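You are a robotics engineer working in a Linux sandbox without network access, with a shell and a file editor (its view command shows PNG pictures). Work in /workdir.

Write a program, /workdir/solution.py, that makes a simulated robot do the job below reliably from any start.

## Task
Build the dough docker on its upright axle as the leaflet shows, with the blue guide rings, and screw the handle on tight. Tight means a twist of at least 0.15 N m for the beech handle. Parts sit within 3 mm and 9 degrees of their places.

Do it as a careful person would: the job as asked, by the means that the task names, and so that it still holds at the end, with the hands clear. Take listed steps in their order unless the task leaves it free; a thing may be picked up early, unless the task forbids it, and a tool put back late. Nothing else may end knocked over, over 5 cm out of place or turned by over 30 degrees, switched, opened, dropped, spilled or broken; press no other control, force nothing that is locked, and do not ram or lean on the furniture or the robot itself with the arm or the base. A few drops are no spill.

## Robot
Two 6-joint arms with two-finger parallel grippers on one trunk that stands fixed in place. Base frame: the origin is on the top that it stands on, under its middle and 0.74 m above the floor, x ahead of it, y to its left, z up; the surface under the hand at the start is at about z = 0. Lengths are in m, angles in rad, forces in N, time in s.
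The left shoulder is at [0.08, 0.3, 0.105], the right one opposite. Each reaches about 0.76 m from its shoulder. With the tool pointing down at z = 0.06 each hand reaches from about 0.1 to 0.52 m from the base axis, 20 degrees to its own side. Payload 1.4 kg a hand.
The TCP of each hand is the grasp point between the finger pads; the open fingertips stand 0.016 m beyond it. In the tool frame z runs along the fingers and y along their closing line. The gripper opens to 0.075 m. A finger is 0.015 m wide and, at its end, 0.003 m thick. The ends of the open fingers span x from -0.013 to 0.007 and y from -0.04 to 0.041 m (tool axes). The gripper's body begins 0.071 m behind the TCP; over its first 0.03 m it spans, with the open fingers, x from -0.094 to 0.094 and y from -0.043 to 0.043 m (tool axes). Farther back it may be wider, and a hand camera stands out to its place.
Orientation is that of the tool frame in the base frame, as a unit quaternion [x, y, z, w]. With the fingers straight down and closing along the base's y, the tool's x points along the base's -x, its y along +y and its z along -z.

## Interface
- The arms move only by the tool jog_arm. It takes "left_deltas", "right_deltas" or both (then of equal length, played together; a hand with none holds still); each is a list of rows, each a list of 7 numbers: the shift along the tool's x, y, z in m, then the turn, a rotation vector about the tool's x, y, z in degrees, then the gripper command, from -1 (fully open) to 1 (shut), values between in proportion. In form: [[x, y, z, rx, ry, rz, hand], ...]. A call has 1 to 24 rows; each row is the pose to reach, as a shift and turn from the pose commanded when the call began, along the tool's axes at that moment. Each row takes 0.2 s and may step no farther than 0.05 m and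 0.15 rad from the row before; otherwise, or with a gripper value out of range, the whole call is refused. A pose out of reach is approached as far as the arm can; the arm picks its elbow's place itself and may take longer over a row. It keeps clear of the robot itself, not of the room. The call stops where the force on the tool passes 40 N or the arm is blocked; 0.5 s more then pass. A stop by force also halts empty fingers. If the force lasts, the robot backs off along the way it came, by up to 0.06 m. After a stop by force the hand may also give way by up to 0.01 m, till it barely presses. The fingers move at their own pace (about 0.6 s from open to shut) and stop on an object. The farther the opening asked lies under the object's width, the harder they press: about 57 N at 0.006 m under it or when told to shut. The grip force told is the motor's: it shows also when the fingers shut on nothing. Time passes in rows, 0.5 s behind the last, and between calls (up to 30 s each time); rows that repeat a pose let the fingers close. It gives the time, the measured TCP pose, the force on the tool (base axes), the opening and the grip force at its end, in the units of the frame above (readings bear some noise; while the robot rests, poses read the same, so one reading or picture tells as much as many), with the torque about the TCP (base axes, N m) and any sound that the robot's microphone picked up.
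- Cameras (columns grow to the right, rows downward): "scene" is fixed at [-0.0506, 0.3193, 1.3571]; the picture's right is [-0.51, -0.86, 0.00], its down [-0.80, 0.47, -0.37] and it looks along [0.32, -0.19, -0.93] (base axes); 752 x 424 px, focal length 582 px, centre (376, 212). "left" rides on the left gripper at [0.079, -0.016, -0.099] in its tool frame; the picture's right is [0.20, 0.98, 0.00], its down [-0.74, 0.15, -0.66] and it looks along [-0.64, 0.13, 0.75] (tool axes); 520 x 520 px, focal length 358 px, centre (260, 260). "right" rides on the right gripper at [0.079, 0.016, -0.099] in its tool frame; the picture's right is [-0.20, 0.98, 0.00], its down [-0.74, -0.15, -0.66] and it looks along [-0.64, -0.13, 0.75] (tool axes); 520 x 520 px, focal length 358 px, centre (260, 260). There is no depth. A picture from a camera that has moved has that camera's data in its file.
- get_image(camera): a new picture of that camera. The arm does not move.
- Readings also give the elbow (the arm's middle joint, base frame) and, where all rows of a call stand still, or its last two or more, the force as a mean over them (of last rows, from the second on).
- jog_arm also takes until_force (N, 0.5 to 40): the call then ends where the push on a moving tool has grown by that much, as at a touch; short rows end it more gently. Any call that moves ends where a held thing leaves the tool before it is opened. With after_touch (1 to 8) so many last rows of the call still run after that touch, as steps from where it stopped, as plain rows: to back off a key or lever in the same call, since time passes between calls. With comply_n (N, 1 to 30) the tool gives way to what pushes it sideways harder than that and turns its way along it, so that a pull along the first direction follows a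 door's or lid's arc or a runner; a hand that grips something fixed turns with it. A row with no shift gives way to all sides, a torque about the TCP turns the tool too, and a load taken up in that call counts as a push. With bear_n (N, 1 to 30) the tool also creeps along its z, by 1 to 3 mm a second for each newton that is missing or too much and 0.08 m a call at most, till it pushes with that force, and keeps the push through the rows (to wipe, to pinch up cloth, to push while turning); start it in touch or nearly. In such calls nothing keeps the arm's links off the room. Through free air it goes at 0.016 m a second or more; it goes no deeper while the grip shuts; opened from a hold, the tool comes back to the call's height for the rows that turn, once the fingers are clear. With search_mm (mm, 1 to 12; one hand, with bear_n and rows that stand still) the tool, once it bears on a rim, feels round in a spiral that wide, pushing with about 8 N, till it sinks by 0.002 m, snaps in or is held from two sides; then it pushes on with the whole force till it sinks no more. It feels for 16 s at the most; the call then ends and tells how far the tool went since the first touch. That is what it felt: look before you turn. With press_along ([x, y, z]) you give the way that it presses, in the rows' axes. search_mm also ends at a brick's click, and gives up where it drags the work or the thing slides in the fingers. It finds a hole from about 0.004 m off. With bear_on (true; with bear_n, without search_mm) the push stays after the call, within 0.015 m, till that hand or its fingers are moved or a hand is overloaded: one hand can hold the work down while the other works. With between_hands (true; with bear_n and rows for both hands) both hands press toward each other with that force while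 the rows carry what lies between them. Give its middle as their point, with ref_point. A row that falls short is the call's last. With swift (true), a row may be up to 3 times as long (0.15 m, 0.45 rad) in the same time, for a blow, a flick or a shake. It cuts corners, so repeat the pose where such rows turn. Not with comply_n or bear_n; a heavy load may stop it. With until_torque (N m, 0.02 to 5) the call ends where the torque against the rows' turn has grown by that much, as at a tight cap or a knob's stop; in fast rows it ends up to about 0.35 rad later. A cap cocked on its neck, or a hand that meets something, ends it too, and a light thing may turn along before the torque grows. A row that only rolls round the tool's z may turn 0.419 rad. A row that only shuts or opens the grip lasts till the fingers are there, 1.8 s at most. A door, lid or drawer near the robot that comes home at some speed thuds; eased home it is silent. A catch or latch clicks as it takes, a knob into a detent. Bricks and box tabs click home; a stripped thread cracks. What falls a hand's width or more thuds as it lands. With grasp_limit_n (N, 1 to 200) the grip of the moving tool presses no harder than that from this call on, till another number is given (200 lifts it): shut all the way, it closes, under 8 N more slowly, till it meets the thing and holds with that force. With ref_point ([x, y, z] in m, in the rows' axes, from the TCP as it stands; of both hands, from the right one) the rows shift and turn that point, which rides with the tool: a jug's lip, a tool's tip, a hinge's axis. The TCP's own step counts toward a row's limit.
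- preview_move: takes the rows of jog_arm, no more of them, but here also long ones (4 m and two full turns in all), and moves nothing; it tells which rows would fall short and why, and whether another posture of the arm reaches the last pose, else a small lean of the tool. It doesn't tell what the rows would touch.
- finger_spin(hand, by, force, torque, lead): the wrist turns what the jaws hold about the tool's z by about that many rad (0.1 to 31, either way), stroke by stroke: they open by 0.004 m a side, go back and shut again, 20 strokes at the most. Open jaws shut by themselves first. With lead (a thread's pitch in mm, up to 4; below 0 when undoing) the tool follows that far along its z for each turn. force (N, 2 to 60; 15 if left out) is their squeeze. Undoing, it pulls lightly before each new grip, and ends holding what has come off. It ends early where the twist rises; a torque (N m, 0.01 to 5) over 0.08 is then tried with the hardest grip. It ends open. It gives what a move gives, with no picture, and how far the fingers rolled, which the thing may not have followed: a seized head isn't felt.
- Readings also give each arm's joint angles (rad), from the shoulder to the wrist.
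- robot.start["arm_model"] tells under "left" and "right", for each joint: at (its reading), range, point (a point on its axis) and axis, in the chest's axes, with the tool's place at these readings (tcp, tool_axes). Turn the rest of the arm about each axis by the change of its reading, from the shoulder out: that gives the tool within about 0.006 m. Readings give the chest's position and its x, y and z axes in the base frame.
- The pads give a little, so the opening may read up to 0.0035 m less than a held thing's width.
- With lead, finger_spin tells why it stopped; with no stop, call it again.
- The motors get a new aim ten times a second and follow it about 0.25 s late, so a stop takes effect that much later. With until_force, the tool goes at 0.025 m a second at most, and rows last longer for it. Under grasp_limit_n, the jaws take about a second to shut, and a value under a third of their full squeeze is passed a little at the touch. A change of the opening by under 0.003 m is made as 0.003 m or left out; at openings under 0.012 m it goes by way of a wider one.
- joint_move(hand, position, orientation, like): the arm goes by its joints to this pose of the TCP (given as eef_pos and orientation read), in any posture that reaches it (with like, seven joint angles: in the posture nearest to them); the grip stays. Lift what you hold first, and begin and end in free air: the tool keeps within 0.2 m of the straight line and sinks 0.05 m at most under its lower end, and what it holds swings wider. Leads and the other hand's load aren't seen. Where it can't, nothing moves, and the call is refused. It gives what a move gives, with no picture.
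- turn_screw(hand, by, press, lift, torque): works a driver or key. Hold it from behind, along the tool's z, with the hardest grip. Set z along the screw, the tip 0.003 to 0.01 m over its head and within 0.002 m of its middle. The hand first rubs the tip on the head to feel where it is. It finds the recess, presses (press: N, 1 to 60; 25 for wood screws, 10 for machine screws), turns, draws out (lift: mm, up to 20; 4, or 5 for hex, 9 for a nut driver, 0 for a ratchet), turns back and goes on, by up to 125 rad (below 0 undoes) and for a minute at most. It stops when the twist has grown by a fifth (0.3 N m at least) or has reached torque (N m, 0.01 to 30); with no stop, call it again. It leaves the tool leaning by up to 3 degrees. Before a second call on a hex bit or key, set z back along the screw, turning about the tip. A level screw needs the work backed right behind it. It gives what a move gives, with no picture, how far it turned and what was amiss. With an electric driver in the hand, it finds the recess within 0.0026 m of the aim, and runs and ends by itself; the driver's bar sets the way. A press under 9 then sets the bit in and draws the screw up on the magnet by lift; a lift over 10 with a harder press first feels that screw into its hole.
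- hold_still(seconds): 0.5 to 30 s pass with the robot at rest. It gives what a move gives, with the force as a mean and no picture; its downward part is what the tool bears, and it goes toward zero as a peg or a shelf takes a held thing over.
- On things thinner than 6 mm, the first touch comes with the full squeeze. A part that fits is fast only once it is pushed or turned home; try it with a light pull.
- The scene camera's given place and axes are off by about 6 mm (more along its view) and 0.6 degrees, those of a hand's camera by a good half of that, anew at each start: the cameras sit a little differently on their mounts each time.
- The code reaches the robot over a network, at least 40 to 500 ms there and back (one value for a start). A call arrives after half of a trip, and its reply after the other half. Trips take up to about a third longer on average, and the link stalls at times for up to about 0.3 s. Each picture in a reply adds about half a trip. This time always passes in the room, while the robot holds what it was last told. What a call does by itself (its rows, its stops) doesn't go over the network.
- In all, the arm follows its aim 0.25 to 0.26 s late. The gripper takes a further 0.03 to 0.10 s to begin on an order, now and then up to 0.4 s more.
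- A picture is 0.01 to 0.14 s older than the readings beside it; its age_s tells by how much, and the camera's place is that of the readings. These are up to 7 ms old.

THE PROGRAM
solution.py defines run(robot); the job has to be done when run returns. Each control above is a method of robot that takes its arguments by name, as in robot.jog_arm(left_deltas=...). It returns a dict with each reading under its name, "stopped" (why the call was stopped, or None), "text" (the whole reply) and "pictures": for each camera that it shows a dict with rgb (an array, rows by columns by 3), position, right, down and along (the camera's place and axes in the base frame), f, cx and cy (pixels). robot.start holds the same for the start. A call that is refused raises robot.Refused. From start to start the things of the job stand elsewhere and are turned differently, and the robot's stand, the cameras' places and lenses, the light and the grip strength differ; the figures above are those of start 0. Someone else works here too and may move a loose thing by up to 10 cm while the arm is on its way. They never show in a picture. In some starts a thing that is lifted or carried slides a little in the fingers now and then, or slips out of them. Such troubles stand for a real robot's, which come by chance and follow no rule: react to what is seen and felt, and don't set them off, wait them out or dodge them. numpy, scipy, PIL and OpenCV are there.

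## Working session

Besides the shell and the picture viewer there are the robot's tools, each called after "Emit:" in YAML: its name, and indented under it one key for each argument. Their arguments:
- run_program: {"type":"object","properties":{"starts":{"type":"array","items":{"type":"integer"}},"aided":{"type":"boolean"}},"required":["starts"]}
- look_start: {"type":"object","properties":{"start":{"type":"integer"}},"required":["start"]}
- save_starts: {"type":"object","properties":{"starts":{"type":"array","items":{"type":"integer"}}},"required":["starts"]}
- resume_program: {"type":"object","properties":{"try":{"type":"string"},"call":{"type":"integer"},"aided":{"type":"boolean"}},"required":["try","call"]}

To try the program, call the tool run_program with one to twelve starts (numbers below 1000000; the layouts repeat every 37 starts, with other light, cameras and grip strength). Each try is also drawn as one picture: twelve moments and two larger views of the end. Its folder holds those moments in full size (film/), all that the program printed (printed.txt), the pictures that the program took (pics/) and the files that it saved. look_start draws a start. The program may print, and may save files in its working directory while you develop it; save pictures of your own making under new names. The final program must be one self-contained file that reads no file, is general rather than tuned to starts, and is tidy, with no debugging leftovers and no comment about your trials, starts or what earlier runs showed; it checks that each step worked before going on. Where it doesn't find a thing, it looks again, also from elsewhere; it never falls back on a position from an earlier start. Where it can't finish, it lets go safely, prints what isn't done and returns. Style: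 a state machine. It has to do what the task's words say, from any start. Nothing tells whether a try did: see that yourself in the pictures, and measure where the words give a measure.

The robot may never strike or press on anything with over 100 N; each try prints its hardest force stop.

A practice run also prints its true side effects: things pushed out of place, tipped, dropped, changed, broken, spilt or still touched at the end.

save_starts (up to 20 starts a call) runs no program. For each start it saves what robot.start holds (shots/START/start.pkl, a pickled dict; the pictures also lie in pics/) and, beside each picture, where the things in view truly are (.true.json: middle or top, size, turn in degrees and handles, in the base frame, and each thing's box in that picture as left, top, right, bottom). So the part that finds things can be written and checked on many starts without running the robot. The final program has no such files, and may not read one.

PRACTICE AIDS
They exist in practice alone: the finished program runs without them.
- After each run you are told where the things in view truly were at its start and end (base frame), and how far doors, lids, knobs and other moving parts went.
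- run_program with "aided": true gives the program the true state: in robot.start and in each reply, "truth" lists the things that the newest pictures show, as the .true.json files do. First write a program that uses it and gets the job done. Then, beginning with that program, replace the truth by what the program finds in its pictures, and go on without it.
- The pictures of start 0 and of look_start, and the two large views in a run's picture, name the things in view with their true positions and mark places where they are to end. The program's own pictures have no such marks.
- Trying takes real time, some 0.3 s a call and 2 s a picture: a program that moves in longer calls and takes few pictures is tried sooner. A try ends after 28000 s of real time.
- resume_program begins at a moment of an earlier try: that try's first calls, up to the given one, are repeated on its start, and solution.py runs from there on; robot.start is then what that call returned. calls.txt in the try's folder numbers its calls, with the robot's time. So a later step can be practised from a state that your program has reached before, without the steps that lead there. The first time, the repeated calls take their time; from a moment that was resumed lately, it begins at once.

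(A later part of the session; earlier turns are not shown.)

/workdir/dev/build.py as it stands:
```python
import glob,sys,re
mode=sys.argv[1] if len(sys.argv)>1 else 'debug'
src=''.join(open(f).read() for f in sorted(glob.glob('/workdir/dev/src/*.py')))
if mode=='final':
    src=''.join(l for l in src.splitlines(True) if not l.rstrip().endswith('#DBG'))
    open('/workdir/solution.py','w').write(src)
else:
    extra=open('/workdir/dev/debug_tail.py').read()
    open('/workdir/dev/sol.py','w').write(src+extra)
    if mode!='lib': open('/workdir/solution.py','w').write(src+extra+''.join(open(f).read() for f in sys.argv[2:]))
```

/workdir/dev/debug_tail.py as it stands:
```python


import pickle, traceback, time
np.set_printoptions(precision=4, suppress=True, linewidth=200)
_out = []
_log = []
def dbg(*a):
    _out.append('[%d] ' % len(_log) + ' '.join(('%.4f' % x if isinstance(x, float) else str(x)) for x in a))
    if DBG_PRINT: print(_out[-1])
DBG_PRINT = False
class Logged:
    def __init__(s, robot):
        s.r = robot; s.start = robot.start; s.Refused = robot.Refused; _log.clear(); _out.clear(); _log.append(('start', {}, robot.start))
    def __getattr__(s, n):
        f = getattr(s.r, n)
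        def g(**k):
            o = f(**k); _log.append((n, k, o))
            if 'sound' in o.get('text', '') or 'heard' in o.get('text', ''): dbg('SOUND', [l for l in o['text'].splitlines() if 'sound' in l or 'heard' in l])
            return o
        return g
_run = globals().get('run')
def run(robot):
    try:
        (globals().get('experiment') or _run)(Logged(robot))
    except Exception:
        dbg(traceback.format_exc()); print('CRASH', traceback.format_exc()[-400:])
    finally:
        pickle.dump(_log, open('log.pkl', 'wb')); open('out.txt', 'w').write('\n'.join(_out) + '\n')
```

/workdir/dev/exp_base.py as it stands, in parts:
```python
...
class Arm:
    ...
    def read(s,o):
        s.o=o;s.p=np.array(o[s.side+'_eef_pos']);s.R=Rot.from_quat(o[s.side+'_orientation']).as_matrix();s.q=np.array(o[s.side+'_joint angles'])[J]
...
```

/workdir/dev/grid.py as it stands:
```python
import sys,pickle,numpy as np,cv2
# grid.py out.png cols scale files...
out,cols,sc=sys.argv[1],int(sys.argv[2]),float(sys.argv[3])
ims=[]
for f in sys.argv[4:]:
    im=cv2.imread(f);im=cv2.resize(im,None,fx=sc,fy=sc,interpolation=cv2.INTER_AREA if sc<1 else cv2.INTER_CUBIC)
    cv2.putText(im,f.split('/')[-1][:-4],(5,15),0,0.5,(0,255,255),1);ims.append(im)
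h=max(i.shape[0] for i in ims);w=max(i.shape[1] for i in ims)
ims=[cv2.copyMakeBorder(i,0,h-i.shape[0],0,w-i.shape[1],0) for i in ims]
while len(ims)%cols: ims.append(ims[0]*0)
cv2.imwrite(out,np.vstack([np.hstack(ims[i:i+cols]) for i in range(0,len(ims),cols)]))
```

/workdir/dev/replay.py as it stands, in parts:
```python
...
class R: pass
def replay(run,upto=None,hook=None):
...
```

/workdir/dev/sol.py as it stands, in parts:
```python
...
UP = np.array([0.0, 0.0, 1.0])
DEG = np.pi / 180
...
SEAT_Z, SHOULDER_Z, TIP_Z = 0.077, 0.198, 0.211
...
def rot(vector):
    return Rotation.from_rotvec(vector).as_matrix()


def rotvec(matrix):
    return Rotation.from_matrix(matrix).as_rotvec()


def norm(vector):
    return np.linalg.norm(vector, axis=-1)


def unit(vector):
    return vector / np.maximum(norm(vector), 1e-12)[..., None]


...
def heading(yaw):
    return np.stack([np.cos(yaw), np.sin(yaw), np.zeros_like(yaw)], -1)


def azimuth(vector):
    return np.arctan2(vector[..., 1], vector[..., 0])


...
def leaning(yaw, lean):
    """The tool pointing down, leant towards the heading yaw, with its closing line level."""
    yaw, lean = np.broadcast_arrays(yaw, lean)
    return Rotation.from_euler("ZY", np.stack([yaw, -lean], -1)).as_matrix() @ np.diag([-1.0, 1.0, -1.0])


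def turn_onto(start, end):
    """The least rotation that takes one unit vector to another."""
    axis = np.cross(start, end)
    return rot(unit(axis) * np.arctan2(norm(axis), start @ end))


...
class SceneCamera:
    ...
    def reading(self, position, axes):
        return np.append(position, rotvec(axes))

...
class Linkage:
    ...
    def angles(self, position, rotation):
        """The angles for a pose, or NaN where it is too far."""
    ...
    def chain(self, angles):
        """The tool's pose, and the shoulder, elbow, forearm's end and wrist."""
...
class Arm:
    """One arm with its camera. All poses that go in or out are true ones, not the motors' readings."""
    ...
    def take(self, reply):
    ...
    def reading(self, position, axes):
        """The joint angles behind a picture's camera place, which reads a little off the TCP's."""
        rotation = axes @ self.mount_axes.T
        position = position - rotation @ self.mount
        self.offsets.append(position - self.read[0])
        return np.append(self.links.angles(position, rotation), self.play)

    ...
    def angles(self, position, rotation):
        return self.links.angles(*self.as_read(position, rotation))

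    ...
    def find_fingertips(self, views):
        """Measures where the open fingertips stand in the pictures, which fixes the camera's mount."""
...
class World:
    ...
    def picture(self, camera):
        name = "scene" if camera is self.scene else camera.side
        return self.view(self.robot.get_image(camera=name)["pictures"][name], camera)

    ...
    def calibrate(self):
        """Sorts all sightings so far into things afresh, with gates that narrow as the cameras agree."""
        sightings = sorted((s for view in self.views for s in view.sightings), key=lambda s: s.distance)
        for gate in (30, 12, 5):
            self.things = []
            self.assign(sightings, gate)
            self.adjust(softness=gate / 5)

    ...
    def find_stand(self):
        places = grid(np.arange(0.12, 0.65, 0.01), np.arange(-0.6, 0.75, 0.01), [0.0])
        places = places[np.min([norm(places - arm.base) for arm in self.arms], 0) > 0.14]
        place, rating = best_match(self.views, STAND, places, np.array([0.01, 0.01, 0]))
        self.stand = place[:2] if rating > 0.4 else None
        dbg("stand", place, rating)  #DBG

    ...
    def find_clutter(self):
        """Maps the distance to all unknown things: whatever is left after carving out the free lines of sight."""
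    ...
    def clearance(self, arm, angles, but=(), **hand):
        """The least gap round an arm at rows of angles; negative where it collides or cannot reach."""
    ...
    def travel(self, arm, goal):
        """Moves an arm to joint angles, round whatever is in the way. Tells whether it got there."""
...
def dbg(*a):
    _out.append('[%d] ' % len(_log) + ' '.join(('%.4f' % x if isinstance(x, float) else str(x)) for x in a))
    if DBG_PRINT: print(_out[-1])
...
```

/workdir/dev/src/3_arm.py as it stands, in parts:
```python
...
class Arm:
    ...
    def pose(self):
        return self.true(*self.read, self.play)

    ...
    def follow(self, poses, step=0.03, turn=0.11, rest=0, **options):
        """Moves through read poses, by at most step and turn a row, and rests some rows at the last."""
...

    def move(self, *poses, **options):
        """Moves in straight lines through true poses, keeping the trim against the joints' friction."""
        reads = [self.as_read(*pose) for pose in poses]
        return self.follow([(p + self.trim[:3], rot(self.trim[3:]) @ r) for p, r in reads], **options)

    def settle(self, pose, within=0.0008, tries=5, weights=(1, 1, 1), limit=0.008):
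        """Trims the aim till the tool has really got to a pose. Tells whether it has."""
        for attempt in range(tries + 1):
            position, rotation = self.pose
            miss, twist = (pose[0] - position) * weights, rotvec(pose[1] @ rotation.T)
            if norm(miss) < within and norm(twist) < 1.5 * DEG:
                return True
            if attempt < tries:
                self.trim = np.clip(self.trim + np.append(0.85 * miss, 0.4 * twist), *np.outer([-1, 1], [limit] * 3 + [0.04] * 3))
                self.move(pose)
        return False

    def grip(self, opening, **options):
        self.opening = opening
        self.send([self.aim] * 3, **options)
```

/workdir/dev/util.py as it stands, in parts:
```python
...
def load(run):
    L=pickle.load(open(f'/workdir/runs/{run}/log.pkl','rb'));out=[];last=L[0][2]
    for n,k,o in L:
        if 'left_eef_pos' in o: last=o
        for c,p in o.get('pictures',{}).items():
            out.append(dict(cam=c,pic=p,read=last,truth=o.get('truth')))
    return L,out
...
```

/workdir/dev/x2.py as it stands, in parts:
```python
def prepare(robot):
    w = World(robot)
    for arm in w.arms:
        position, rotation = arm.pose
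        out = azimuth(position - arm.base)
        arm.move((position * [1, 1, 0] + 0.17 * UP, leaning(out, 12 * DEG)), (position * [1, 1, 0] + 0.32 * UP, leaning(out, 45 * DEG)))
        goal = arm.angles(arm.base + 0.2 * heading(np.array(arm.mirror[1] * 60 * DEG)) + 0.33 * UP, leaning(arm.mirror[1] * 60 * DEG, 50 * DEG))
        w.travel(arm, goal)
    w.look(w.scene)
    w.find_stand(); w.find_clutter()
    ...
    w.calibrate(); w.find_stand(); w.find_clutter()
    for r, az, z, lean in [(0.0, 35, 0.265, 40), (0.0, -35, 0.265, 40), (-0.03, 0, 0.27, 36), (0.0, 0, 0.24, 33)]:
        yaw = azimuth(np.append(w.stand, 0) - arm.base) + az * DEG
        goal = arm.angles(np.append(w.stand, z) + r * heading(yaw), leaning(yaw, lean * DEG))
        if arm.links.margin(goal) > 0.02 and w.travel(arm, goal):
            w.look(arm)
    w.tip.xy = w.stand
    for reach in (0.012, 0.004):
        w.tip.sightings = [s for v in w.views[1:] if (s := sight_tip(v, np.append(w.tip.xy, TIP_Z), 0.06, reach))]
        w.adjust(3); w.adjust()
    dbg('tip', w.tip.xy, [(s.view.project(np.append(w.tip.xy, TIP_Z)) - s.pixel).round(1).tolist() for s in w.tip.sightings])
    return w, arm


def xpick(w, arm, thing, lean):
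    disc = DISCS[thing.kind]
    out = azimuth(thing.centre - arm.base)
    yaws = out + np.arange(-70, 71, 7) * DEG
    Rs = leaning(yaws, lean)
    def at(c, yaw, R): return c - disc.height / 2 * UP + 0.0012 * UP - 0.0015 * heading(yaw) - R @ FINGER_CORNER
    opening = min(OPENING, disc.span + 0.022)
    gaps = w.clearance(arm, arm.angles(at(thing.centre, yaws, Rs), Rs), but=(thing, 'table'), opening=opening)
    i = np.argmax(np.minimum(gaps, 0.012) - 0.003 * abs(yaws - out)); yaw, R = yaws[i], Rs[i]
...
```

View /workdir/dev/a.png

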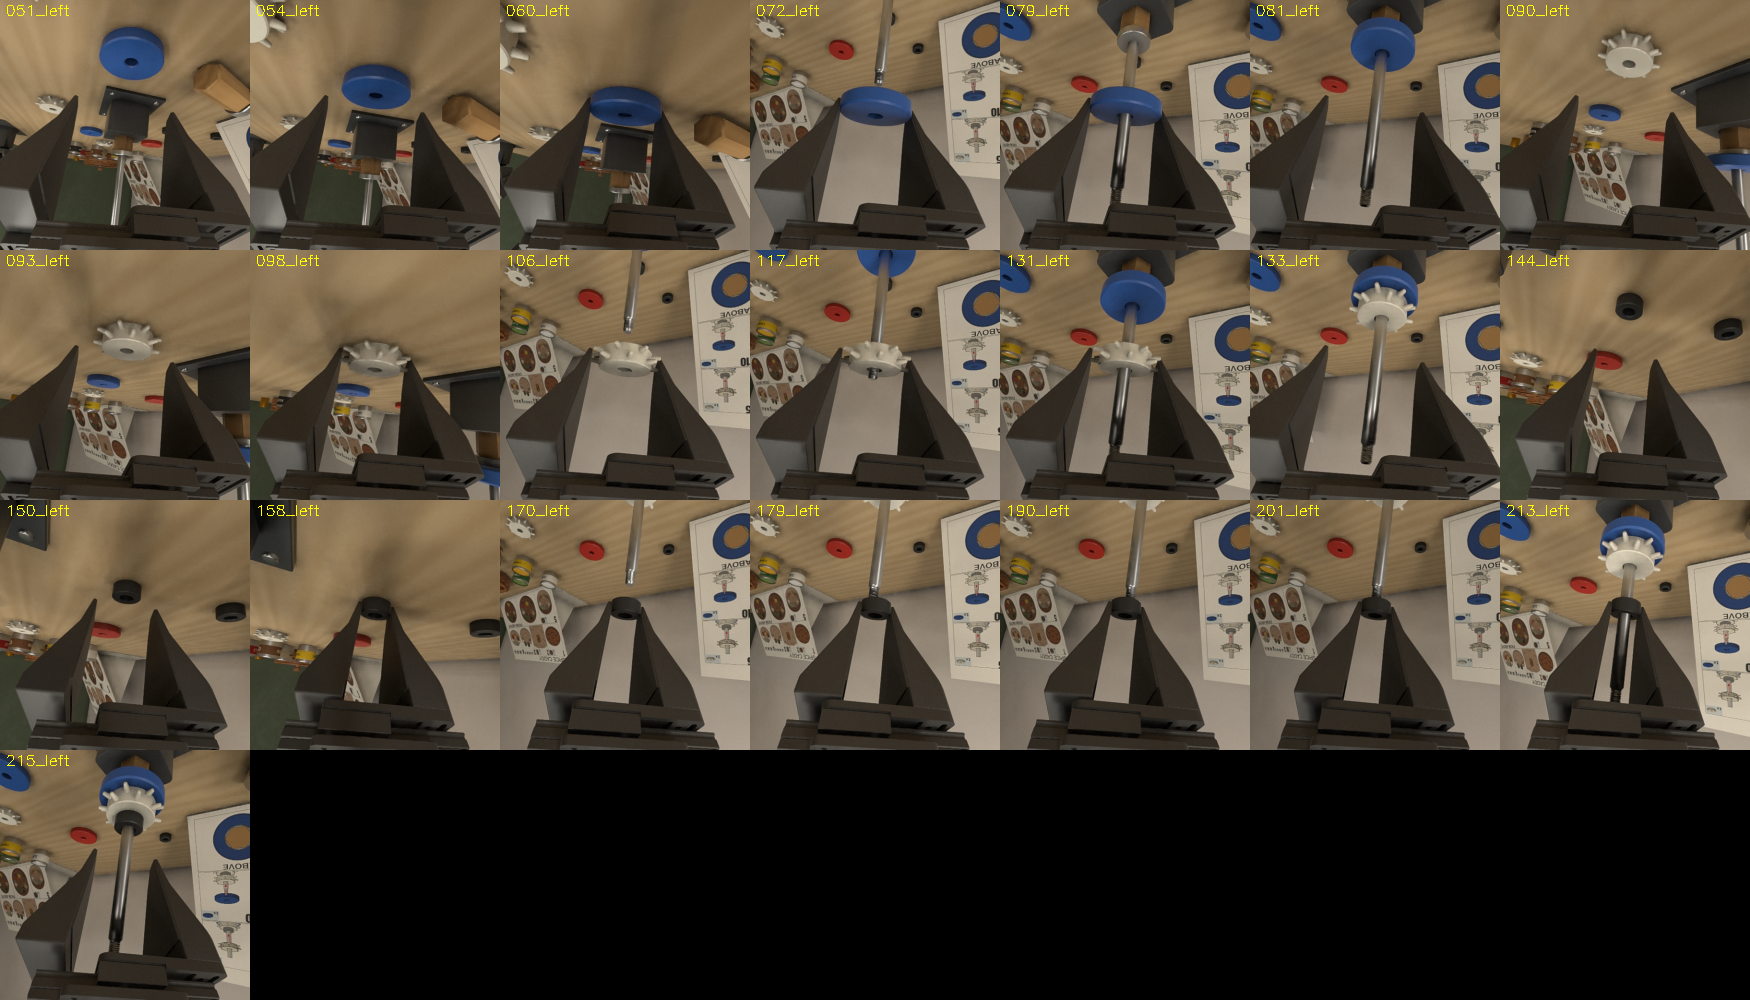

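```bash
cd /workdir/dev; cat > t16.py <<'EOF'
from replay import *
def lags(run,side='left'):
    d=glob.glob(f'/workdir/runs/{run}*')[0]
    L=pickle.load(open(d+'/log.pkl','rb'));r=R();r.start=L[0][2];a=Arm(r,side);aim=a.read;rows=[]
    for i,(n,k,o) in enumerate(L):
        if n=='jog_arm' and side+'_deltas' in k:
            row=np.array(k[side+'_deltas'][-1]);aim=(aim[0]+aim[1]@row[:3],aim[1]@rot(row[3:6]*DEG));q0=a.read_angles;a.take(o)
            rows.append((i,a.read_angles,a.read_angles-q0,a.links.angles(*aim)-a.read_angles))
            if o['stopped']: aim=a.read
    return rows
if __name__=='__main__':
    rows=lags(sys.argv[1]);dq=np.array([r[2] for r in rows])/DEG;lag=np.array([r[3] for r in rows])/DEG
    for j in range(6):
        for nm,m in (('+big',dq[:,j]>1),('+small',(dq[:,j]>0.05)&(dq[:,j]<=1)),('-small',(dq[:,j]<-0.05)&(dq[:,j]>=-1)),('-big',dq[:,j]<-1)):
            if m.any(): print(j,nm,m.sum(),np.percentile(lag[m,j],[10,50,90]).round(2),end=' | ')
        print()
    for r in rows:
        if 85<=r[0]<=108 or 139<r[0]<152: print(r[0],(r[2]/DEG).round(2),(r[3]/DEG).round(2))
EOF
python3 t16.py 010
```

```text
0 +big 12 [0.01 0.16 0.33] | 0 +small 38 [-0.29 -0.01  0.21] | 0 -small 39 [-0.37 -0.18  0.02] | 0 -big 10 [-0.35 -0.18 -0.1 ] | 
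1 +big 25 [0.27 0.54 0.66] | 1 +small 28 [-0.51  0.44  0.82] | 1 -small 37 [-0.67 -0.52  0.55] | 1 -big 30 [-0.73 -0.47  0.02] | 
2 +big 52 [0.05 0.36 0.77] | 2 +small 33 [-0.49  0.22  0.6 ] | 2 -small 23 [-0.62 -0.23  0.48] | 2 -big 22 [-0.83 -0.53 -0.12] | 
3 +big 18 [-0.01  0.31  0.45] | 3 +small 25 [-0.34 -0.06  0.35] | 3 -small 38 [-0.62 -0.19  0.01] | 3 -big 47 [-0.62 -0.35  0.02] | 
4 +big 11 [0.17 0.38 0.63] | 4 +small 39 [-0.16  0.1   0.42] | 4 -small 32 [-0.41  0.03  0.3 ] | 4 -big 6 [-0.57 -0.47 -0.27] | 
5 +big 8 [0.07 0.27 0.43] | 5 +small 43 [-0.25  0.01  0.27] | 5 -small 42 [-0.43 -0.09  0.21] | 5 -big 10 [-0.65 -0.54 -0.27] | 
85 [ 0.33 -0.67  0.21 -0.26 -0.34 -0.04] [ 0.07 -0.54 -0.16 -0.02  0.04 -0.32]
86 [ 0.13  0.02 -0.19  0.12  0.07 -0.15] [-0.02 -0.64  0.03 -0.17  0.02 -0.27]
88 [ 0.09 -1.46  4.93 -3.43  0.05 -0.11] [ 0.21 -0.6   0.25 -0.48 -0.21 -0.43]
89 [ 0.16 -0.05  0.16 -0.26 -0.16 -0.11] [ 0.11 -0.59  0.4  -0.61 -0.12 -0.4 ]
90 [-0.04  0.03  0.17 -0.06  0.09  0.02] [ 0.09 -0.7   0.52 -0.82 -0.18 -0.41]
91 [-0.   -0.06  0.09 -0.14 -0.04 -0.25] [ 0.04 -0.67  0.46 -0.81 -0.14 -0.16]
92 [ 0.02 -0.1   0.15 -0.31 -0.    0.1 ] [-0.05 -0.6   0.34 -0.57 -0.11 -0.14]
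93 [-0.   -0.03  0.21 -0.18  0.    0.  ] [-0.11 -0.64  0.22 -0.39 -0.09 -0.07]
94 [-0.04 -0.68  2.55 -1.89 -0.02 -0.11] [-0.08 -0.63  0.38 -0.54 -0.06  0.04]
95 [-0.18 -0.57  2.64 -2.08  0.11  0.15] [ 0.09 -0.66  0.32 -0.46 -0.16 -0.1 ]
96 [ 0.08 -0.63  2.94 -2.25 -0.19 -0.02] [ 0.   -0.67  0.46 -0.66  0.03 -0.07]
98 [ 0.11  1.01 -8.07  6.09  0.05 -0.1 ] [-0.08  0.42 -0.55  0.25 -0.03  0.  ]
99 [-0.19 -0.12  0.23 -0.15  0.01  0.18] [-0.24  0.35 -0.07 -0.12  0.15  0.1 ]
100 [-0.11  0.29  0.02 -0.05  0.06 -0.02] [-0.37  0.39  0.29 -0.36  0.26  0.33]
101 [-0.18  0.21  0.36 -0.22 -0.03  0.12] [-0.4   0.4   0.09 -0.22  0.43  0.41]
102 [-0.1  -0.01  0.01 -0.    0.06  0.08] [-0.43  0.61 -0.31  0.14  0.49  0.45]
103 [-0.13  0.16  0.15  0.07  0.15  0.39] [-0.36  0.66 -0.87  0.44  0.41  0.11]
104 [-0.1   0.23 -0.84  0.63  0.11 -0.09] [-0.23  0.69 -0.86  0.4   0.28  0.06]
105 [ 0.05 -0.02  1.61 -1.31  0.   -0.01] [-0.29  0.04  0.26 -0.35  0.28  0.08]
106 [-0.15  0.02  2.43 -1.75  0.19  0.07] [-0.14 -0.58  0.43 -0.61  0.1   0.02]
107 [ 0.02 -0.6   3.12 -2.43 -0.02  0.1 ] [-0.17 -0.61  0.39 -0.63  0.13 -0.07]
108 [ -0.06  -1.75  14.6  -12.85   0.03   0.05] [-0.17 -0.58  0.35 -0.64  0.13 -0.07]
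140 [-0.23 -0.15 -0.83  0.45  0.08  0.17] [-0.38 -0.32 -0.35  0.09  0.48  0.27]
141 [-0.08  0.01 -0.02  0.    0.05  0.07] [-0.28 -0.46  0.19 -0.36  0.45  0.14]
142 [ 0.03  0.1  -0.15  0.05 -0.02 -0.03] [-0.22 -0.69  0.86 -0.86  0.44  0.05]
143 [ 0.1  -0.53  1.56 -1.35 -0.19 -0.08] [-0.24 -0.37 -0.06  0.    0.61  0.02]
145 [ 0.05 -1.28  5.01 -3.65  0.25  0.14] [-0.06 -0.48  0.01 -0.05  0.23 -0.31]
146 [ 0.06 -0.   -0.12  0.12 -0.04 -0.05] [ 0.09 -0.44 -0.33  0.28  0.13 -0.51]
147 [ 0.02 -0.11 -0.3   0.51  0.16 -0.19] [ 0.25 -0.28 -0.39  0.13 -0.13 -0.55]
148 [ 0.01  0.03 -0.06  0.03 -0.01 -0.01] [ 0.36 -0.14 -0.49  0.08 -0.27 -0.65]
149 [ 0.14 -0.07 -0.29 -0.07 -0.14 -0.02] [ 0.35  0.08 -0.3   0.1  -0.26 -0.73]
150 [ 0.1   0.11 -0.17  0.1   0.04 -0.11] [ 0.35 -0.03  0.34 -0.3  -0.38 -0.71]
151 [ 0.19 -0.51  2.42 -2.67 -0.19 -0.49] [ 0.14 -0.2   0.65  0.32 -0.19 -0.21]
```

```bash
cd /workdir/dev; cat > t17.py <<'EOF'
from replay import *
d=glob.glob(f'/workdir/runs/010*')[0]
L=pickle.load(open(d+'/log.pkl','rb'));r=R();r.start=L[0][2];a=Arm(r,'left');A=[];J=[];P=[]
for i,(n,k,o) in enumerate(L):
    if 'left_eef_pos' in o: a.take(o);j=np.array(o['left_joint angles'])[[0,1,3,4,5,6]]
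    if n=='get_image' and k['camera']=='left':
        p=o['pictures']['left'];axes=rot(rotvec(np.array([p['right'],p['down'],p['along']]).T))
        A.append(a.read_angles);J.append(j);P.append(a.reading(np.array(p['position']),axes)[:6])
A,J,P=map(np.array,(A,J,P))
print(J[:3],A[:3],L[5][2]['left_joint angles'],p['position'],p['right'])
sg=np.sign([np.corrcoef(A[:,i],J[:,i])[0,1] for i in range(6)]);J=J*sg;J+=(P-J).mean(0)
print(sg,'read-joint',((A-J)/DEG).std(0),'pic-joint',((P-J)/DEG).std(0),'pic-read',((P-A)/DEG).std(0))
f=lambda q:a.links.chain(q)[0]*1e3
print((f(A)-f(J)).std(0),(f(P)-f(J)).std(0),(f(P)-f(A)).std(0),(f(P)-f(A)).mean(0))
EOF
python3 t17.py
```

```text
Traceback (most recent call last):
  File "/workdir/dev/t17.py", line 10, in <module>
    print(J[:3],A[:3],L[5][2]['left_joint angles'],p['position'],p['right'])
                      ~~~~~~~^^^^^^^^^^^^^^^^^^^^^
KeyError: 'left_joint angles'
```

```bash
cd /workdir/dev; sed -i "s/L\[5\]\[2\]\['left_joint angles'\],//" t17.py; python3 t17.py
```

```text
[[ 1.054 -0.038  1.161  1.332  1.848 -1.716]
 [ 0.871 -0.25   1.936  1.211  2.002 -0.96 ]
 [ 1.019 -0.368  1.778  1.323  1.792 -1.517]] [[-1.055  -0.0387  0.9207  1.5717  0.2765 -1.7149]
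 [-0.8703 -0.2504  1.6967  1.4497  0.432  -0.9605]
 [-1.0189 -0.3682  1.5361  1.5649  0.2204 -1.516 ]] [0.2521 0.0978 0.1927] [ 0.5488  0.8271 -0.1211]
[-1.  1.  1.  1.  1.  1.] read-joint [0.0498 0.0685 0.1058 0.1011 0.0749 0.0684] pic-joint [0.0511 0.0798 0.1356 0.1039 0.0509 0.0601] pic-read [0.0592 0.0789 0.1343 0.1055 0.0786 0.089 ]
[0.3144 0.23   0.3239] [0.3373 0.2131 0.4218] [0.1975 0.2227 0.2765] [-0.1928 -1.0113 -0.1923]
```

```bash
cd /workdir/dev; python3 - <<'EOF'
s=open('src/3_arm.py').read()
a=s.index('    def move(self');b=s.index('    def grip(self')
s=s[:a]+'''    def move(self, *poses, **options):
        """Moves in straight lines through true poses, keeping the trim against the joints' friction."""
        return self.follow([self.links.chain(self.angles(*pose) + self.trim)[:2] for pose in poses], **options)

    def miss(self, pose, point=np.zeros(3)):
        """How far a point that rides with the tool still is from where a pose would put it."""
        position, rotation = self.pose
        return pose[0] - position + (pose[1] - rotation) @ point

    def correct(self, pose, point=np.zeros(3), weights=(1, 1, 1)):
        """Trims the next moves by most of the present miss, mainly with the big joints."""
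        positions, rotations, _ = self.links.chain(self.read_angles + np.vstack([np.zeros(6), np.eye(6) * 1e-4]))
        slopes = np.hstack([np.diff([positions + rotations @ point], axis=1)[0].cumsum(0), 0.04 * rotvec(rotations[1:] @ rotations[0].T)]) / 1e-4
        miss = np.append(self.miss(pose, point) * weights, 0.04 * rotvec(pose[1] @ self.pose[1].T))
        step = np.linalg.solve(slopes @ slopes.T + np.diag([0.02, 0.02, 0.02, 0.06, 0.06, 0.06]) ** 2, slopes @ miss)
        self.trim = np.clip(self.trim + 0.85 * step, -3 * DEG, 3 * DEG)

    def sink(self, pose, heights, point=np.zeros(3)):
        """Comes down over a pose in steps, so that friction stays the same while the misses are trimmed away."""
        for height in heights:
            stage = pose[0] + height * UP, pose[1]
            self.move(stage, step=0.012)
            miss = self.miss(stage, point)
            self.correct(stage, point)
            dbg("   sink", height, (miss * 1e3).round(1))  #DBG
        return miss

'''+s[b:]
open('src/3_arm.py','w').write(s)
s=open('x2.py').read()
open('xp.py','w').write(s[:s.index('def xpick')])
EOF
cat > x3.py <<'EOF'


def experiment(robot):
    w, arm = prepare(robot)
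    T = [t for t in robot.start['truth'] if t['name'] == 'beech handle'][0]
    ring = min(w.things, key=lambda t: norm(t.xy - [0.329, 0.146]))
    c = np.array([*(np.array(T['centre'][:2]) + ring.xy - [0.329, 0.146]), 0.015]); yaw = np.array(T['yaw'] * DEG)
    w.handle = np.array([*c[:2], yaw]); w.find_clutter()
    def grasp(c, yaw, lam):
        R = leaning(yaw, lam); return c + 0.008 * heading(yaw) - R @ [0, 0, 0.003], R
    def pick(c, yaw, lam, flip=False):
        p, R = grasp(c, yaw + np.pi * flip, lam)
        dbg('handle grasp', w.clearance(arm, arm.angles(p, R)[None], but=('handle', 'table'), opening=0.05), w.travel(arm, arm.angles(p + 0.06 * UP, R)))
        arm.grip(0.05); w.picture(arm); arm.sink((p, R), [0.04, 0.025]); w.picture(arm); arm.sink((p, R), [0.012, 0.005, 0.0])
        arm.grip(0.0); dbg('shut', arm.width, arm.force); w.picture(arm)
        p, R = arm.pose
        local = R.T @ (c - 0.036 * heading(yaw) - p) * [1, 0, 1]; axis = unit(R.T @ heading(yaw) * [1, 0, 1])
        w.handle = None
        arm.move((p + 0.06 * UP, R), step=0.015)
        arm.load = np.array([[*(local + axis * d), 0.016] for d in (0.012, 0.036, 0.06)])
        return local, axis
    local, axis = pick(c, yaw, 0.0, True)
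    c2 = np.array([0.36, 0.22, 0.015]); yaw2 = np.array(-10 * DEG)
    R = leaning(yaw2 + np.pi * 0, 0.0)
    R = leaning(np.array(100 * DEG), 0.0); yaw2 = azimuth(R @ axis)
    p = c2 - 0.036 * heading(yaw2) - R @ local
    dbg('replace', yaw2 / DEG, w.travel(arm, arm.angles(p + 0.06 * UP, R)))
    arm.sink((p, R), [0.03, 0.012, 0.005, 0.0]); arm.grip(0.05); arm.load = np.zeros((0, 4)); arm.move((p + 0.06 * UP, R)); w.picture(arm)
    w.handle = np.array([*c2[:2], yaw2])
    local, axis = pick(c2, yaw2, -12 * DEG)
    tip = np.append(w.tip.xy, TIP_Z); out = azimuth(tip - arm.base)
    def at(h, a):
        R = leaning(out + a * DEG, 78 * DEG); R = turn_onto(R @ axis, UP) @ R
        return tip + h * UP - R @ local, R
    dbg('margins', [round(float(w.clearance(arm, arm.angles(*at(0.0, a))[None], but=('axle',))[0]), 3) for a in range(-60, 61, 10)])
    dbg('hover', w.travel(arm, arm.angles(*at(0.05, 30))))
    arm.sink(at(0, 30), [0.035, 0.025, 0.018], local); w.picture(arm); arm.sink(at(0, 30), [0.012, 0.007, 0.003], local); w.picture(arm)
    def state(tag, a):
        o = robot.get_image(camera='scene') if tag == 'T' else {}
        dbg(tag, (-arm.miss(at(0, a), local) * 1e3).round(1), arm.force, arm.moment, arm.width, [(t['centre'], t['yaw'], t['tilt']) for t in o.get('truth', []) if t['name'] == 'beech handle'])
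    for h in (-0.002, -0.006, -0.012, -0.018):
        arm.move(at(h, 30), step=0.004); state(h, 30)
    w.picture(arm); state('T', 30)
    for k in range(3):
        h = -arm.miss(at(0, 30), local)[2]
        for a in (10, -10, -30):
            arm.move(*[at(h - 0.008, b) for b in (a + 15, a + 10, a + 5, a)], turn=0.07); state(a, a)
        w.picture(arm); state('T', -30)
        h = -arm.miss(at(0, -30), local)[2]
        arm.move(at(h, -30)); arm.grip(0.05); w.picture(arm); state('T', -30)
        arm.move(*[at(h, b) for b in range(-25, 31, 5)]); arm.correct(at(h, 30), local); arm.move(at(h, 30)); state('open', 30)
        arm.grip(0.0); state('T', 30)
EOF
python3 build.py debug xp.py x3.py
```

```text
(no output)
```

Emit:
run_program:
  starts: [0]
  aided: true

```text
start 0: the program ran to its end; ended at 183 s after 122 calls; force stops 9, the hardest at 44 N; side effects: dk axle is still touched; picture: runs/011_start0/film.png
truly, at the start (base frame, m): blue guide ring middle [0.329, 0.146, 0.006], turned -178.0 degrees; white studded wheel middle [0.357, -0.271, 0.007], turned 144.0 degrees; black spacer middle [0.458, -0.037, 0.006], turned 133.0 degrees; white studded wheel middle [0.176, 0.12, 0.007], turned 116.0 degrees; black spacer middle [0.087, 0.005, 0.006], turned 108.0 degrees; white studded wheel middle [0.247, 0.203, 0.007], turned 8.0 degrees; black spacer middle [0.554, -0.016, 0.006], turned 141.0 degrees; white studded wheel middle [0.242, -0.009, 0.007], turned -172.0 degrees; blue guide ring middle [0.31, -0.152, 0.006], turned -151.0 degrees; brass collar middle [0.464, 0.229, 0.005], turned -63.0 degrees; beech handle middle [0.427, 0.143, 0.015], turned 158.0 degrees; red guide ring middle [0.435, 0.32, 0.006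], turned 90.0 degrees; yellow turmeric pot middle [0.425, -0.39, 0.021], turned 0.0 degrees; brown cumin pot middle [0.345, -0.385, 0.021], turned 0.0 degrees; white salt pot middle [0.505, -0.385, 0.021], turned 0.0 degrees; red guide ring middle [0.48, -0.18, 0.006], turned 90.0 degrees
truly, at the end (base frame, m): blue guide ring middle [0.329, 0.146, 0.006], turned -178.0 degrees; white studded wheel middle [0.357, -0.271, 0.007], turned 144.0 degrees; black spacer middle [0.458, -0.037, 0.006], turned 133.0 degrees; black spacer middle [0.087, 0.005, 0.006], turned 108.0 degrees; white studded wheel middle [0.247, 0.203, 0.007], turned 8.0 degrees; black spacer middle [0.554, -0.016, 0.006], turned 141.0 degrees; white studded wheel middle [0.242, -0.009, 0.007], turned -172.0 degrees; blue guide ring middle [0.31, -0.152, 0.006], turned -151.0 degrees; brass collar middle [0.464, 0.229, 0.005], turned -63.0 degrees; beech handle middle [0.427, 0.143, 0.015], turned 158.0 degrees; docker axle middle [0.355, 0.032, 0.108], turned -90.0 degrees; red guide ring middle [0.48, -0.18, 0.006], turned 90.0 degrees; red chilli pot middle [0.285, -0.46, 0.021], turned 0.0 degrees; black mustard pot middle [0.265, -0.38, 0.021], turned 0.0 degrees; dough docker leaflet middle [0.614, 0.243, 0.133], turned -94.0 degrees; red guide ring middle [0.435, 0.32, 0.006], turned 90.0 degrees
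```

```bash
cd /workdir; tail -n +5 runs/011_start0/out.txt | cut -c1-300; cd dev; rm -f a.png; python3 grid.py a.png 6 0.52 $(ls ../runs/011_start0/pics/*left.png | tail -n +15)
```

```text
[36] no route left [-0.4052  0.7133  0.8     1.599  -0.001   0.0237]
[36] handle grasp [-0.048] False
[39] STOPPED left None [-24.6 -15.5  25.5]
[39]    sink 0.0400 [ 80.6  91.4 -84. ]
[40] STOPPED left stopped in row 2 (left hand): the force on the tool passed its limit at 40 N (the readings are from after the stop); the commanded pose is now the measured one [-3.1  0.5  2.6]
[40]    sink 0.0250 [  89.2   95.5 -108.3]
[42] STOPPED left stopped in row 15 (left hand): the force on the tool passed its limit at 42 N (the readings are from after the stop); the commanded pose is now the measured one [ 2.9 -3.5  3.7]
[42]    sink 0.0120 [  88.3  105.  -109.5]
[43] STOPPED left stopped in row 15 (left hand): the force on the tool passed its limit at 41 N (the readings are from after the stop); the commanded pose is now the measured one [-1.3 -4.2  4.9]
[43]    sink 0.0050 [  93.1  109.2 -115.6]
[44] STOPPED left stopped in row 15 (left hand): the force on the tool passed its limit at 43 N (the readings are from after the stop); the commanded pose is now the measured one [-2.1 -1.8  3.6]
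[44]    sink 0.0000 [  95.8  111.7 -122.1]
[45] shut 0.0391 [ 0.7 -8.3  7.9]
[47] STOPPED left stopped in row 3 (left hand): the force on the tool passed its limit at 40 N (the readings are from after the stop); the commanded pose is now the measured one [ 3.2 -2.6  3.4]
[47] no route left [-0.2097  0.1211  1.4747  1.5189 -0.0004  1.9575]
[47] replace -80.0000 False
[48] STOPPED left stopped in row 12 (left hand): the force on the tool passed its limit at 40 N (the readings are from after the stop); the commanded pose is now the measured one [-6.1  0.7 -2.2]
[48]    sink 0.0300 [ 35.9 179.3 -53.3]
[49] STOPPED left stopped in row 8 (left hand): the force on the tool passed its limit at 44 N (the readings are from after the stop); the commanded pose is now the measured one [-7.3  0.9 -4.1]
[49]    sink 0.0120 [ 30.1 186.9 -73.8]
[50] STOPPED left stopped in row 8 (left hand): the force on the tool passed its limit at 43 N (the readings are from after the stop); the commanded pose is now the measured one [-3.  -0.4 -1.8]
[50]    sink 0.0050 [ 25.2 191.1 -83. ]
[51] STOPPED left stopped in row 8 (left hand): the force on the tool passed its limit at 41 N (the readings are from after the stop); the commanded pose is now the measured one [-1.2  0.4 -1.5]
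[51]    sink 0.0000 [ 22.1 192.8 -88.7]
[56] handle grasp [0.0198] True
[59]    sink 0.0400 [ 4.9 -9.8 -7.5]
[60]    sink 0.0250 [ 0.8 -3.8 -0.7]
[62]    sink 0.0120 [-0.1 -0.4  0.6]
[63]    sink 0.0050 [-0.1 -0.1  0.2]
[64]    sink 0.0000 [ 0.7  0.5 -0.9]
[65] shut 0.0000 [-0.3  0.5  2.6]
[67] margins [0.04, 0.032, 0.038, 0.037, 0.039, 0.041, 0.037, 0.041, 0.044, 0.045, 0.045, 0.042, 0.047]
[70] hover True
[71]    sink 0.0350 [-3.9 -6.6  0.5]
[72]    sink 0.0250 [-0.2 -2.1  0.2]
[73]    sink 0.0180 [ 0.  -0.3 -0.5]
[75]    sink 0.0120 [0.6 0.8 1.4]
[76]    sink 0.0070 [0.6 0.9 0.1]
[77]    sink 0.0030 [ 0.8  0.8 -1.6]
[79] -0.0020 [-1.2 -0.7 -2.1] [ 0.8 -1.9  2. ] [0.08 0.   0.04] 0.0000 []
[80] -0.0060 [-1.3 -0.9 -5.5] [ 0.5 -2.5  2.2] [0.03 0.   0.02] 0.0000 []
[81] -0.0120 [ -1.8  -0.6 -12.2] [ 1.5 -4.2  2.6] [ 0.06  0.06 -0.01] 0.0000 []
[82] -0.0180 [ -2.   -0.3 -18.3] [ 0.3 -2.9  0.8] [0.08 0.   0.04] 0.0000 []
[84] T [ -2.   -0.3 -18.3] [ 0.3 -2.9  0.8] [0.08 0.   0.04] 0.0000 [([0.427, 0.143, 0.015], 158.0, 91)]
[85] 10 [ -3.4  -1.7 -24.1] [ 0.5 -3.3  1.9] [-0.02  0.04  0.02] 0.0000 []
[86] -10 [ -5.6   0.9 -24.7] [-2.1  0.2 -1.3] [0.01 0.01 0.1 ] 0.0000 []
[87] -30 [ -6.9   1.9 -25.8] [-3.2  0.  -0.7] [ 0.07 -0.04  0.07] 0.0000 []
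[89] T [ -6.9   1.9 -25.8] [-3.2  0.  -0.7] [ 0.07 -0.04  0.07] 0.0000 []
[93] T [ -6.5   2.1 -25.9] [-1.2 -0.6 -1.6] [ 0.   -0.02  0.01] 0.0497 []
[95] open [ -1.    1.1 -26.7] [ 0.2  3.9 -2.7] [-0.01 -0.05 -0.06] 0.0497 []
[97] T [ -0.4   0.2 -25.4] [ 0.8  1.9 -0.4] [-0.05  0.04  0.  ] 0.0000 [([0.427, 0.143, 0.015], 158.0, 91)]
[98] 10 [ -4.3  -3.4 -32. ] [ 1.2 -4.8  3. ] [-0.01  0.04  0.06] 0.0000 []
[99] -10 [ -6.8  -1.  -32.7] [-2.1 -0.2  0.1] [-0.04  0.06  0.09] 0.0000 []
[100] -30 [ -6.6  -0.2 -32.3] [-3.8  0.2 -1.9] [-0.01 -0.02  0.07] 0.0000 []
[102] T [ -6.6  -0.2 -32.4] [-3.8  0.2 -1.9] [-0.01 -0.02  0.07] 0.0000 []
[106] T [ -6.6   0.6 -32. ] [-1.3  0.7 -1.5] [-0.01 -0.02  0.02] 0.0497 []
[108] open [ -0.3   0.4 -33.6] [-3.7  3.9 -3.5] [0.06 0.04 0.02] 0.0497 []
[110] T [ -0.6   0.3 -33.2] [-0.2  2.1 -1.6] [-0.01  0.    0.  ] 0.0000 [([0.427, 0.143, 0.015], 158.0, 91)]
[111] 10 [ -3.   -3.4 -38.6] [ 1.3 -2.7  1.4] [0.02 0.03 0.05] 0.0000 []
[112] -10 [ -5.3  -1.2 -38.7] [-3.7  0.7 -0.8] [0.06 0.14 0.11] 0.0000 []
[113] -30 [ -4.5   0.1 -39.9] [-1.5 -0.6 -2.1] [-0.05 -0.01  0.07] 0.0000 []
[115] T [ -4.5   0.1 -39.9] [-1.5 -0.6 -2.1] [-0.05 -0.01  0.07] 0.0000 []
[119] T [ -4.5   0.3 -38.3] [-1.9  1.  -0.9] [ 0.   -0.03 -0.02] 0.0504 []
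[121] open [ -0.3   0.  -40.1] [-0.8  3.2 -1.8] [-0.02 -0.01 -0.06] 0.0504 []
[123] T [ -3.1  -7.2 -40.7] [-0.8  2.5 -0.1] [-0.13 -0.05 -0.1 ] 0.0065 [([0.427, 0.143, 0.015], 158.0, 91)]
```

```bash
cd /workdir/dev; python3 - <<'EOF'
s=open('x3.py').read()
s=s.replace('''        dbg('handle grasp', w.clearance(arm, arm.angles(p, R)[None], but=('handle', 'table'), opening=0.05), w.travel(arm, arm.angles(p + 0.06 * UP, R)))
''','''        dbg('handle grasp', w.clearance(arm, arm.angles(p, R)[None], but=('handle', 'table'), opening=0.05))
        assert w.travel(arm, arm.angles(p + 0.06 * UP, R))
''')
s=s.replace("R @ [0, 0, 0.003], R","R @ [0, 0, 0.004], R")
s=s.replace('pick(c, yaw, 0.0, True)','pick(c, yaw, 30 * DEG, True)')
s=s.replace("R = leaning(np.array(100 * DEG), 0.0); yaw2","R = leaning(np.array(75 * DEG), 30 * DEG); yaw2")
s=s.replace("c2 = np.array([0.36, 0.22, 0.015])","c2 = np.array([0.33, 0.33, 0.015])")
s=s.replace("dbg('replace', yaw2 / DEG, w.travel(arm, arm.angles(p + 0.06 * UP, R)))","dbg('replace', yaw2 / DEG); assert w.travel(arm, arm.angles(p + 0.06 * UP, R))")
s=s.replace("dbg('hover', w.travel(arm, arm.angles(*at(0.05, 30))))","assert arm.width > 0.02 and w.travel(arm, arm.angles(*at(0.05, 30)))")
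open('x3.py','w').write(s)
EOF
python3 build.py debug xp.py x3.py
cat > t18.py <<'EOF'
from replay import *
w,L=replay('011',37);a=arm=w.arms[0]
a.find_fingertips([v for v in w.views if v.camera is a]);w.calibrate();w.find_stand();w.handle=np.array([0.421,0.139,158*DEG]);w.find_clutter()
c=np.array([0.421,0.139,0.015])
for lam in (10,20,30,36):
    R=leaning(-22*DEG,lam*DEG);print(lam,w.clearance(a,a.angles(c-R@[0,0,0.004],R)[None],but=('handle','table'),opening=0.05))
for c in ([0.33,0.33,0.015],[0.3,0.36,0.015],[0.3,0.42,0.015]):
  for y in (60,75,90):
    R=leaning(y*DEG,30*DEG);R2=leaning((y-180)*DEG,-12*DEG);print(c,y,w.clearance(a,np.array([a.angles(c-r@[0,0,0.004],r) for r in (R,R2)]),but=('handle','table'),opening=0.05))
im=cv2.applyColorMap((w.heights[::-1,::-1]/0.27*255).astype(np.uint8),cv2.COLORMAP_JET);cv2.imwrite('a.png',cv2.resize(im,None,fx=5,fy=5,interpolation=cv2.INTER_NEAREST))
EOF
rm -f a.png; python3 t18.py
```

```text
10 [-0.0324]
20 [-0.0013]
30 [0.0126]
36 [0.0216]
[0.33, 0.33, 0.015] 60 [0.0015 0.0022]
[0.33, 0.33, 0.015] 75 [0.0107 0.0168]
[0.33, 0.33, 0.015] 90 [0.0224 0.0217]
[0.3, 0.36, 0.015] 60 [-0.0202 -1.    ]
[0.3, 0.36, 0.015] 75 [-0.0017 -0.0044]
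[0.3, 0.36, 0.015] 90 [-0.0029 -0.0091]
[0.3, 0.42, 0.015] 60 [-0.0304 -1.    ]
[0.3, 0.42, 0.015] 75 [-0.025 -1.   ]
[0.3, 0.42, 0.015] 90 [-0.0298 -0.031 ]
```

View /workdir/dev/a.png

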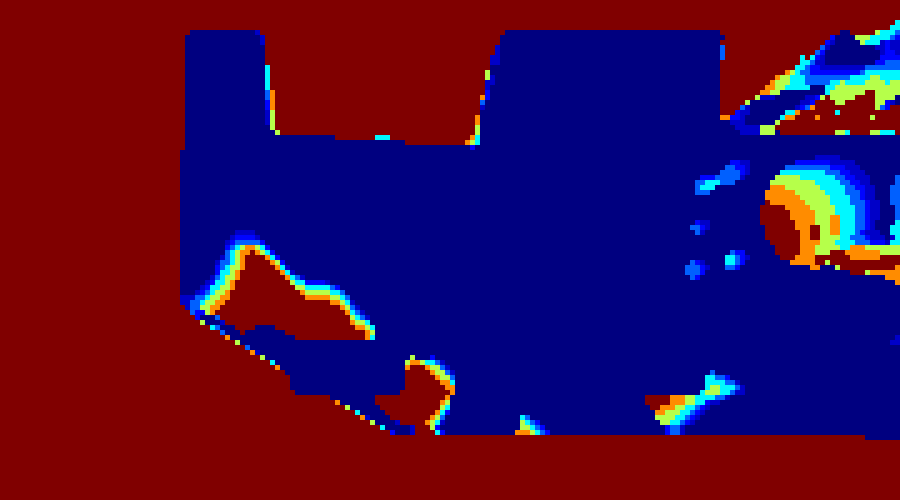

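```bash
cd /workdir/dev; sed -i 's/leaning(np.array(75 \* DEG), 30 \* DEG)/leaning(np.array(90 * DEG), 30 * DEG)/' x3.py; sed -i 's/^    w = World(robot)$/    w = World(robot); w.enter(w.view(robot.start["pictures"]["scene"], w.scene))/; s/w.views\[1:\]/w.views[2:]/' xp.py; python3 build.py debug xp.py x3.py
```

```text
(no output)
```

Emit:
run_program:
  starts: [0]
  aided: true

```text
start 0: the program ran to its end; ended at 187 s after 130 calls; force stops 0; side effects: dk handle is still touched; picture: runs/012_start0/film.png
truly, at the start (base frame, m): blue guide ring middle [0.329, 0.146, 0.006], turned -178.0 degrees; white studded wheel middle [0.357, -0.271, 0.007], turned 144.0 degrees; black spacer middle [0.458, -0.037, 0.006], turned 133.0 degrees; white studded wheel middle [0.176, 0.12, 0.007], turned 116.0 degrees; black spacer middle [0.087, 0.005, 0.006], turned 108.0 degrees; white studded wheel middle [0.247, 0.203, 0.007], turned 8.0 degrees; black spacer middle [0.554, -0.016, 0.006], turned 141.0 degrees; white studded wheel middle [0.242, -0.009, 0.007], turned -172.0 degrees; blue guide ring middle [0.31, -0.152, 0.006], turned -151.0 degrees; brass collar middle [0.464, 0.229, 0.005], turned -63.0 degrees; beech handle middle [0.427, 0.143, 0.015], turned 158.0 degrees; red guide ring middle [0.435, 0.32, 0.006], turned 90.0 degrees; yellow turmeric pot middle [0.425, -0.39, 0.021], turned 0.0 degrees; brown cumin pot middle [0.345, -0.385, 0.021], turned 0.0 degrees; white salt pot middle [0.505, -0.385, 0.021], turned 0.0 degrees; red guide ring middle [0.48, -0.18, 0.006], turned 90.0 degrees
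truly, at the end (base frame, m): blue guide ring middle [0.329, 0.146, 0.006], turned -178.0 degrees; white studded wheel middle [0.357, -0.271, 0.007], turned 144.0 degrees; black spacer middle [0.087, 0.005, 0.006], turned 108.0 degrees; white studded wheel middle [0.247, 0.203, 0.007], turned 8.0 degrees; black spacer middle [0.554, -0.016, 0.006], turned 141.0 degrees; white studded wheel middle [0.242, -0.009, 0.007], turned -172.0 degrees; blue guide ring middle [0.31, -0.152, 0.006], turned -151.0 degrees; brass collar middle [0.464, 0.229, 0.005], turned -63.0 degrees; beech handle middle [0.355, 0.031, 0.24], turned -12.0 degrees; docker axle middle [0.355, 0.03, 0.108], turned -93.0 degrees; red chilli pot middle [0.285, -0.46, 0.021], turned 0.0 degrees; red guide ring middle [0.48, -0.18, 0.006], turned 90.0 degrees; black mustard pot middle [0.265, -0.38, 0.021], turned 0.0 degrees; dough docker leaflet middle [0.614, 0.243, 0.133], turned -94.0 degrees; brown cumin pot middle [0.345, -0.385, 0.021], turned 0.0 degrees; beige coriander pot middle [0.37, -0.46, 0.021], turned 0.0 degrees
```

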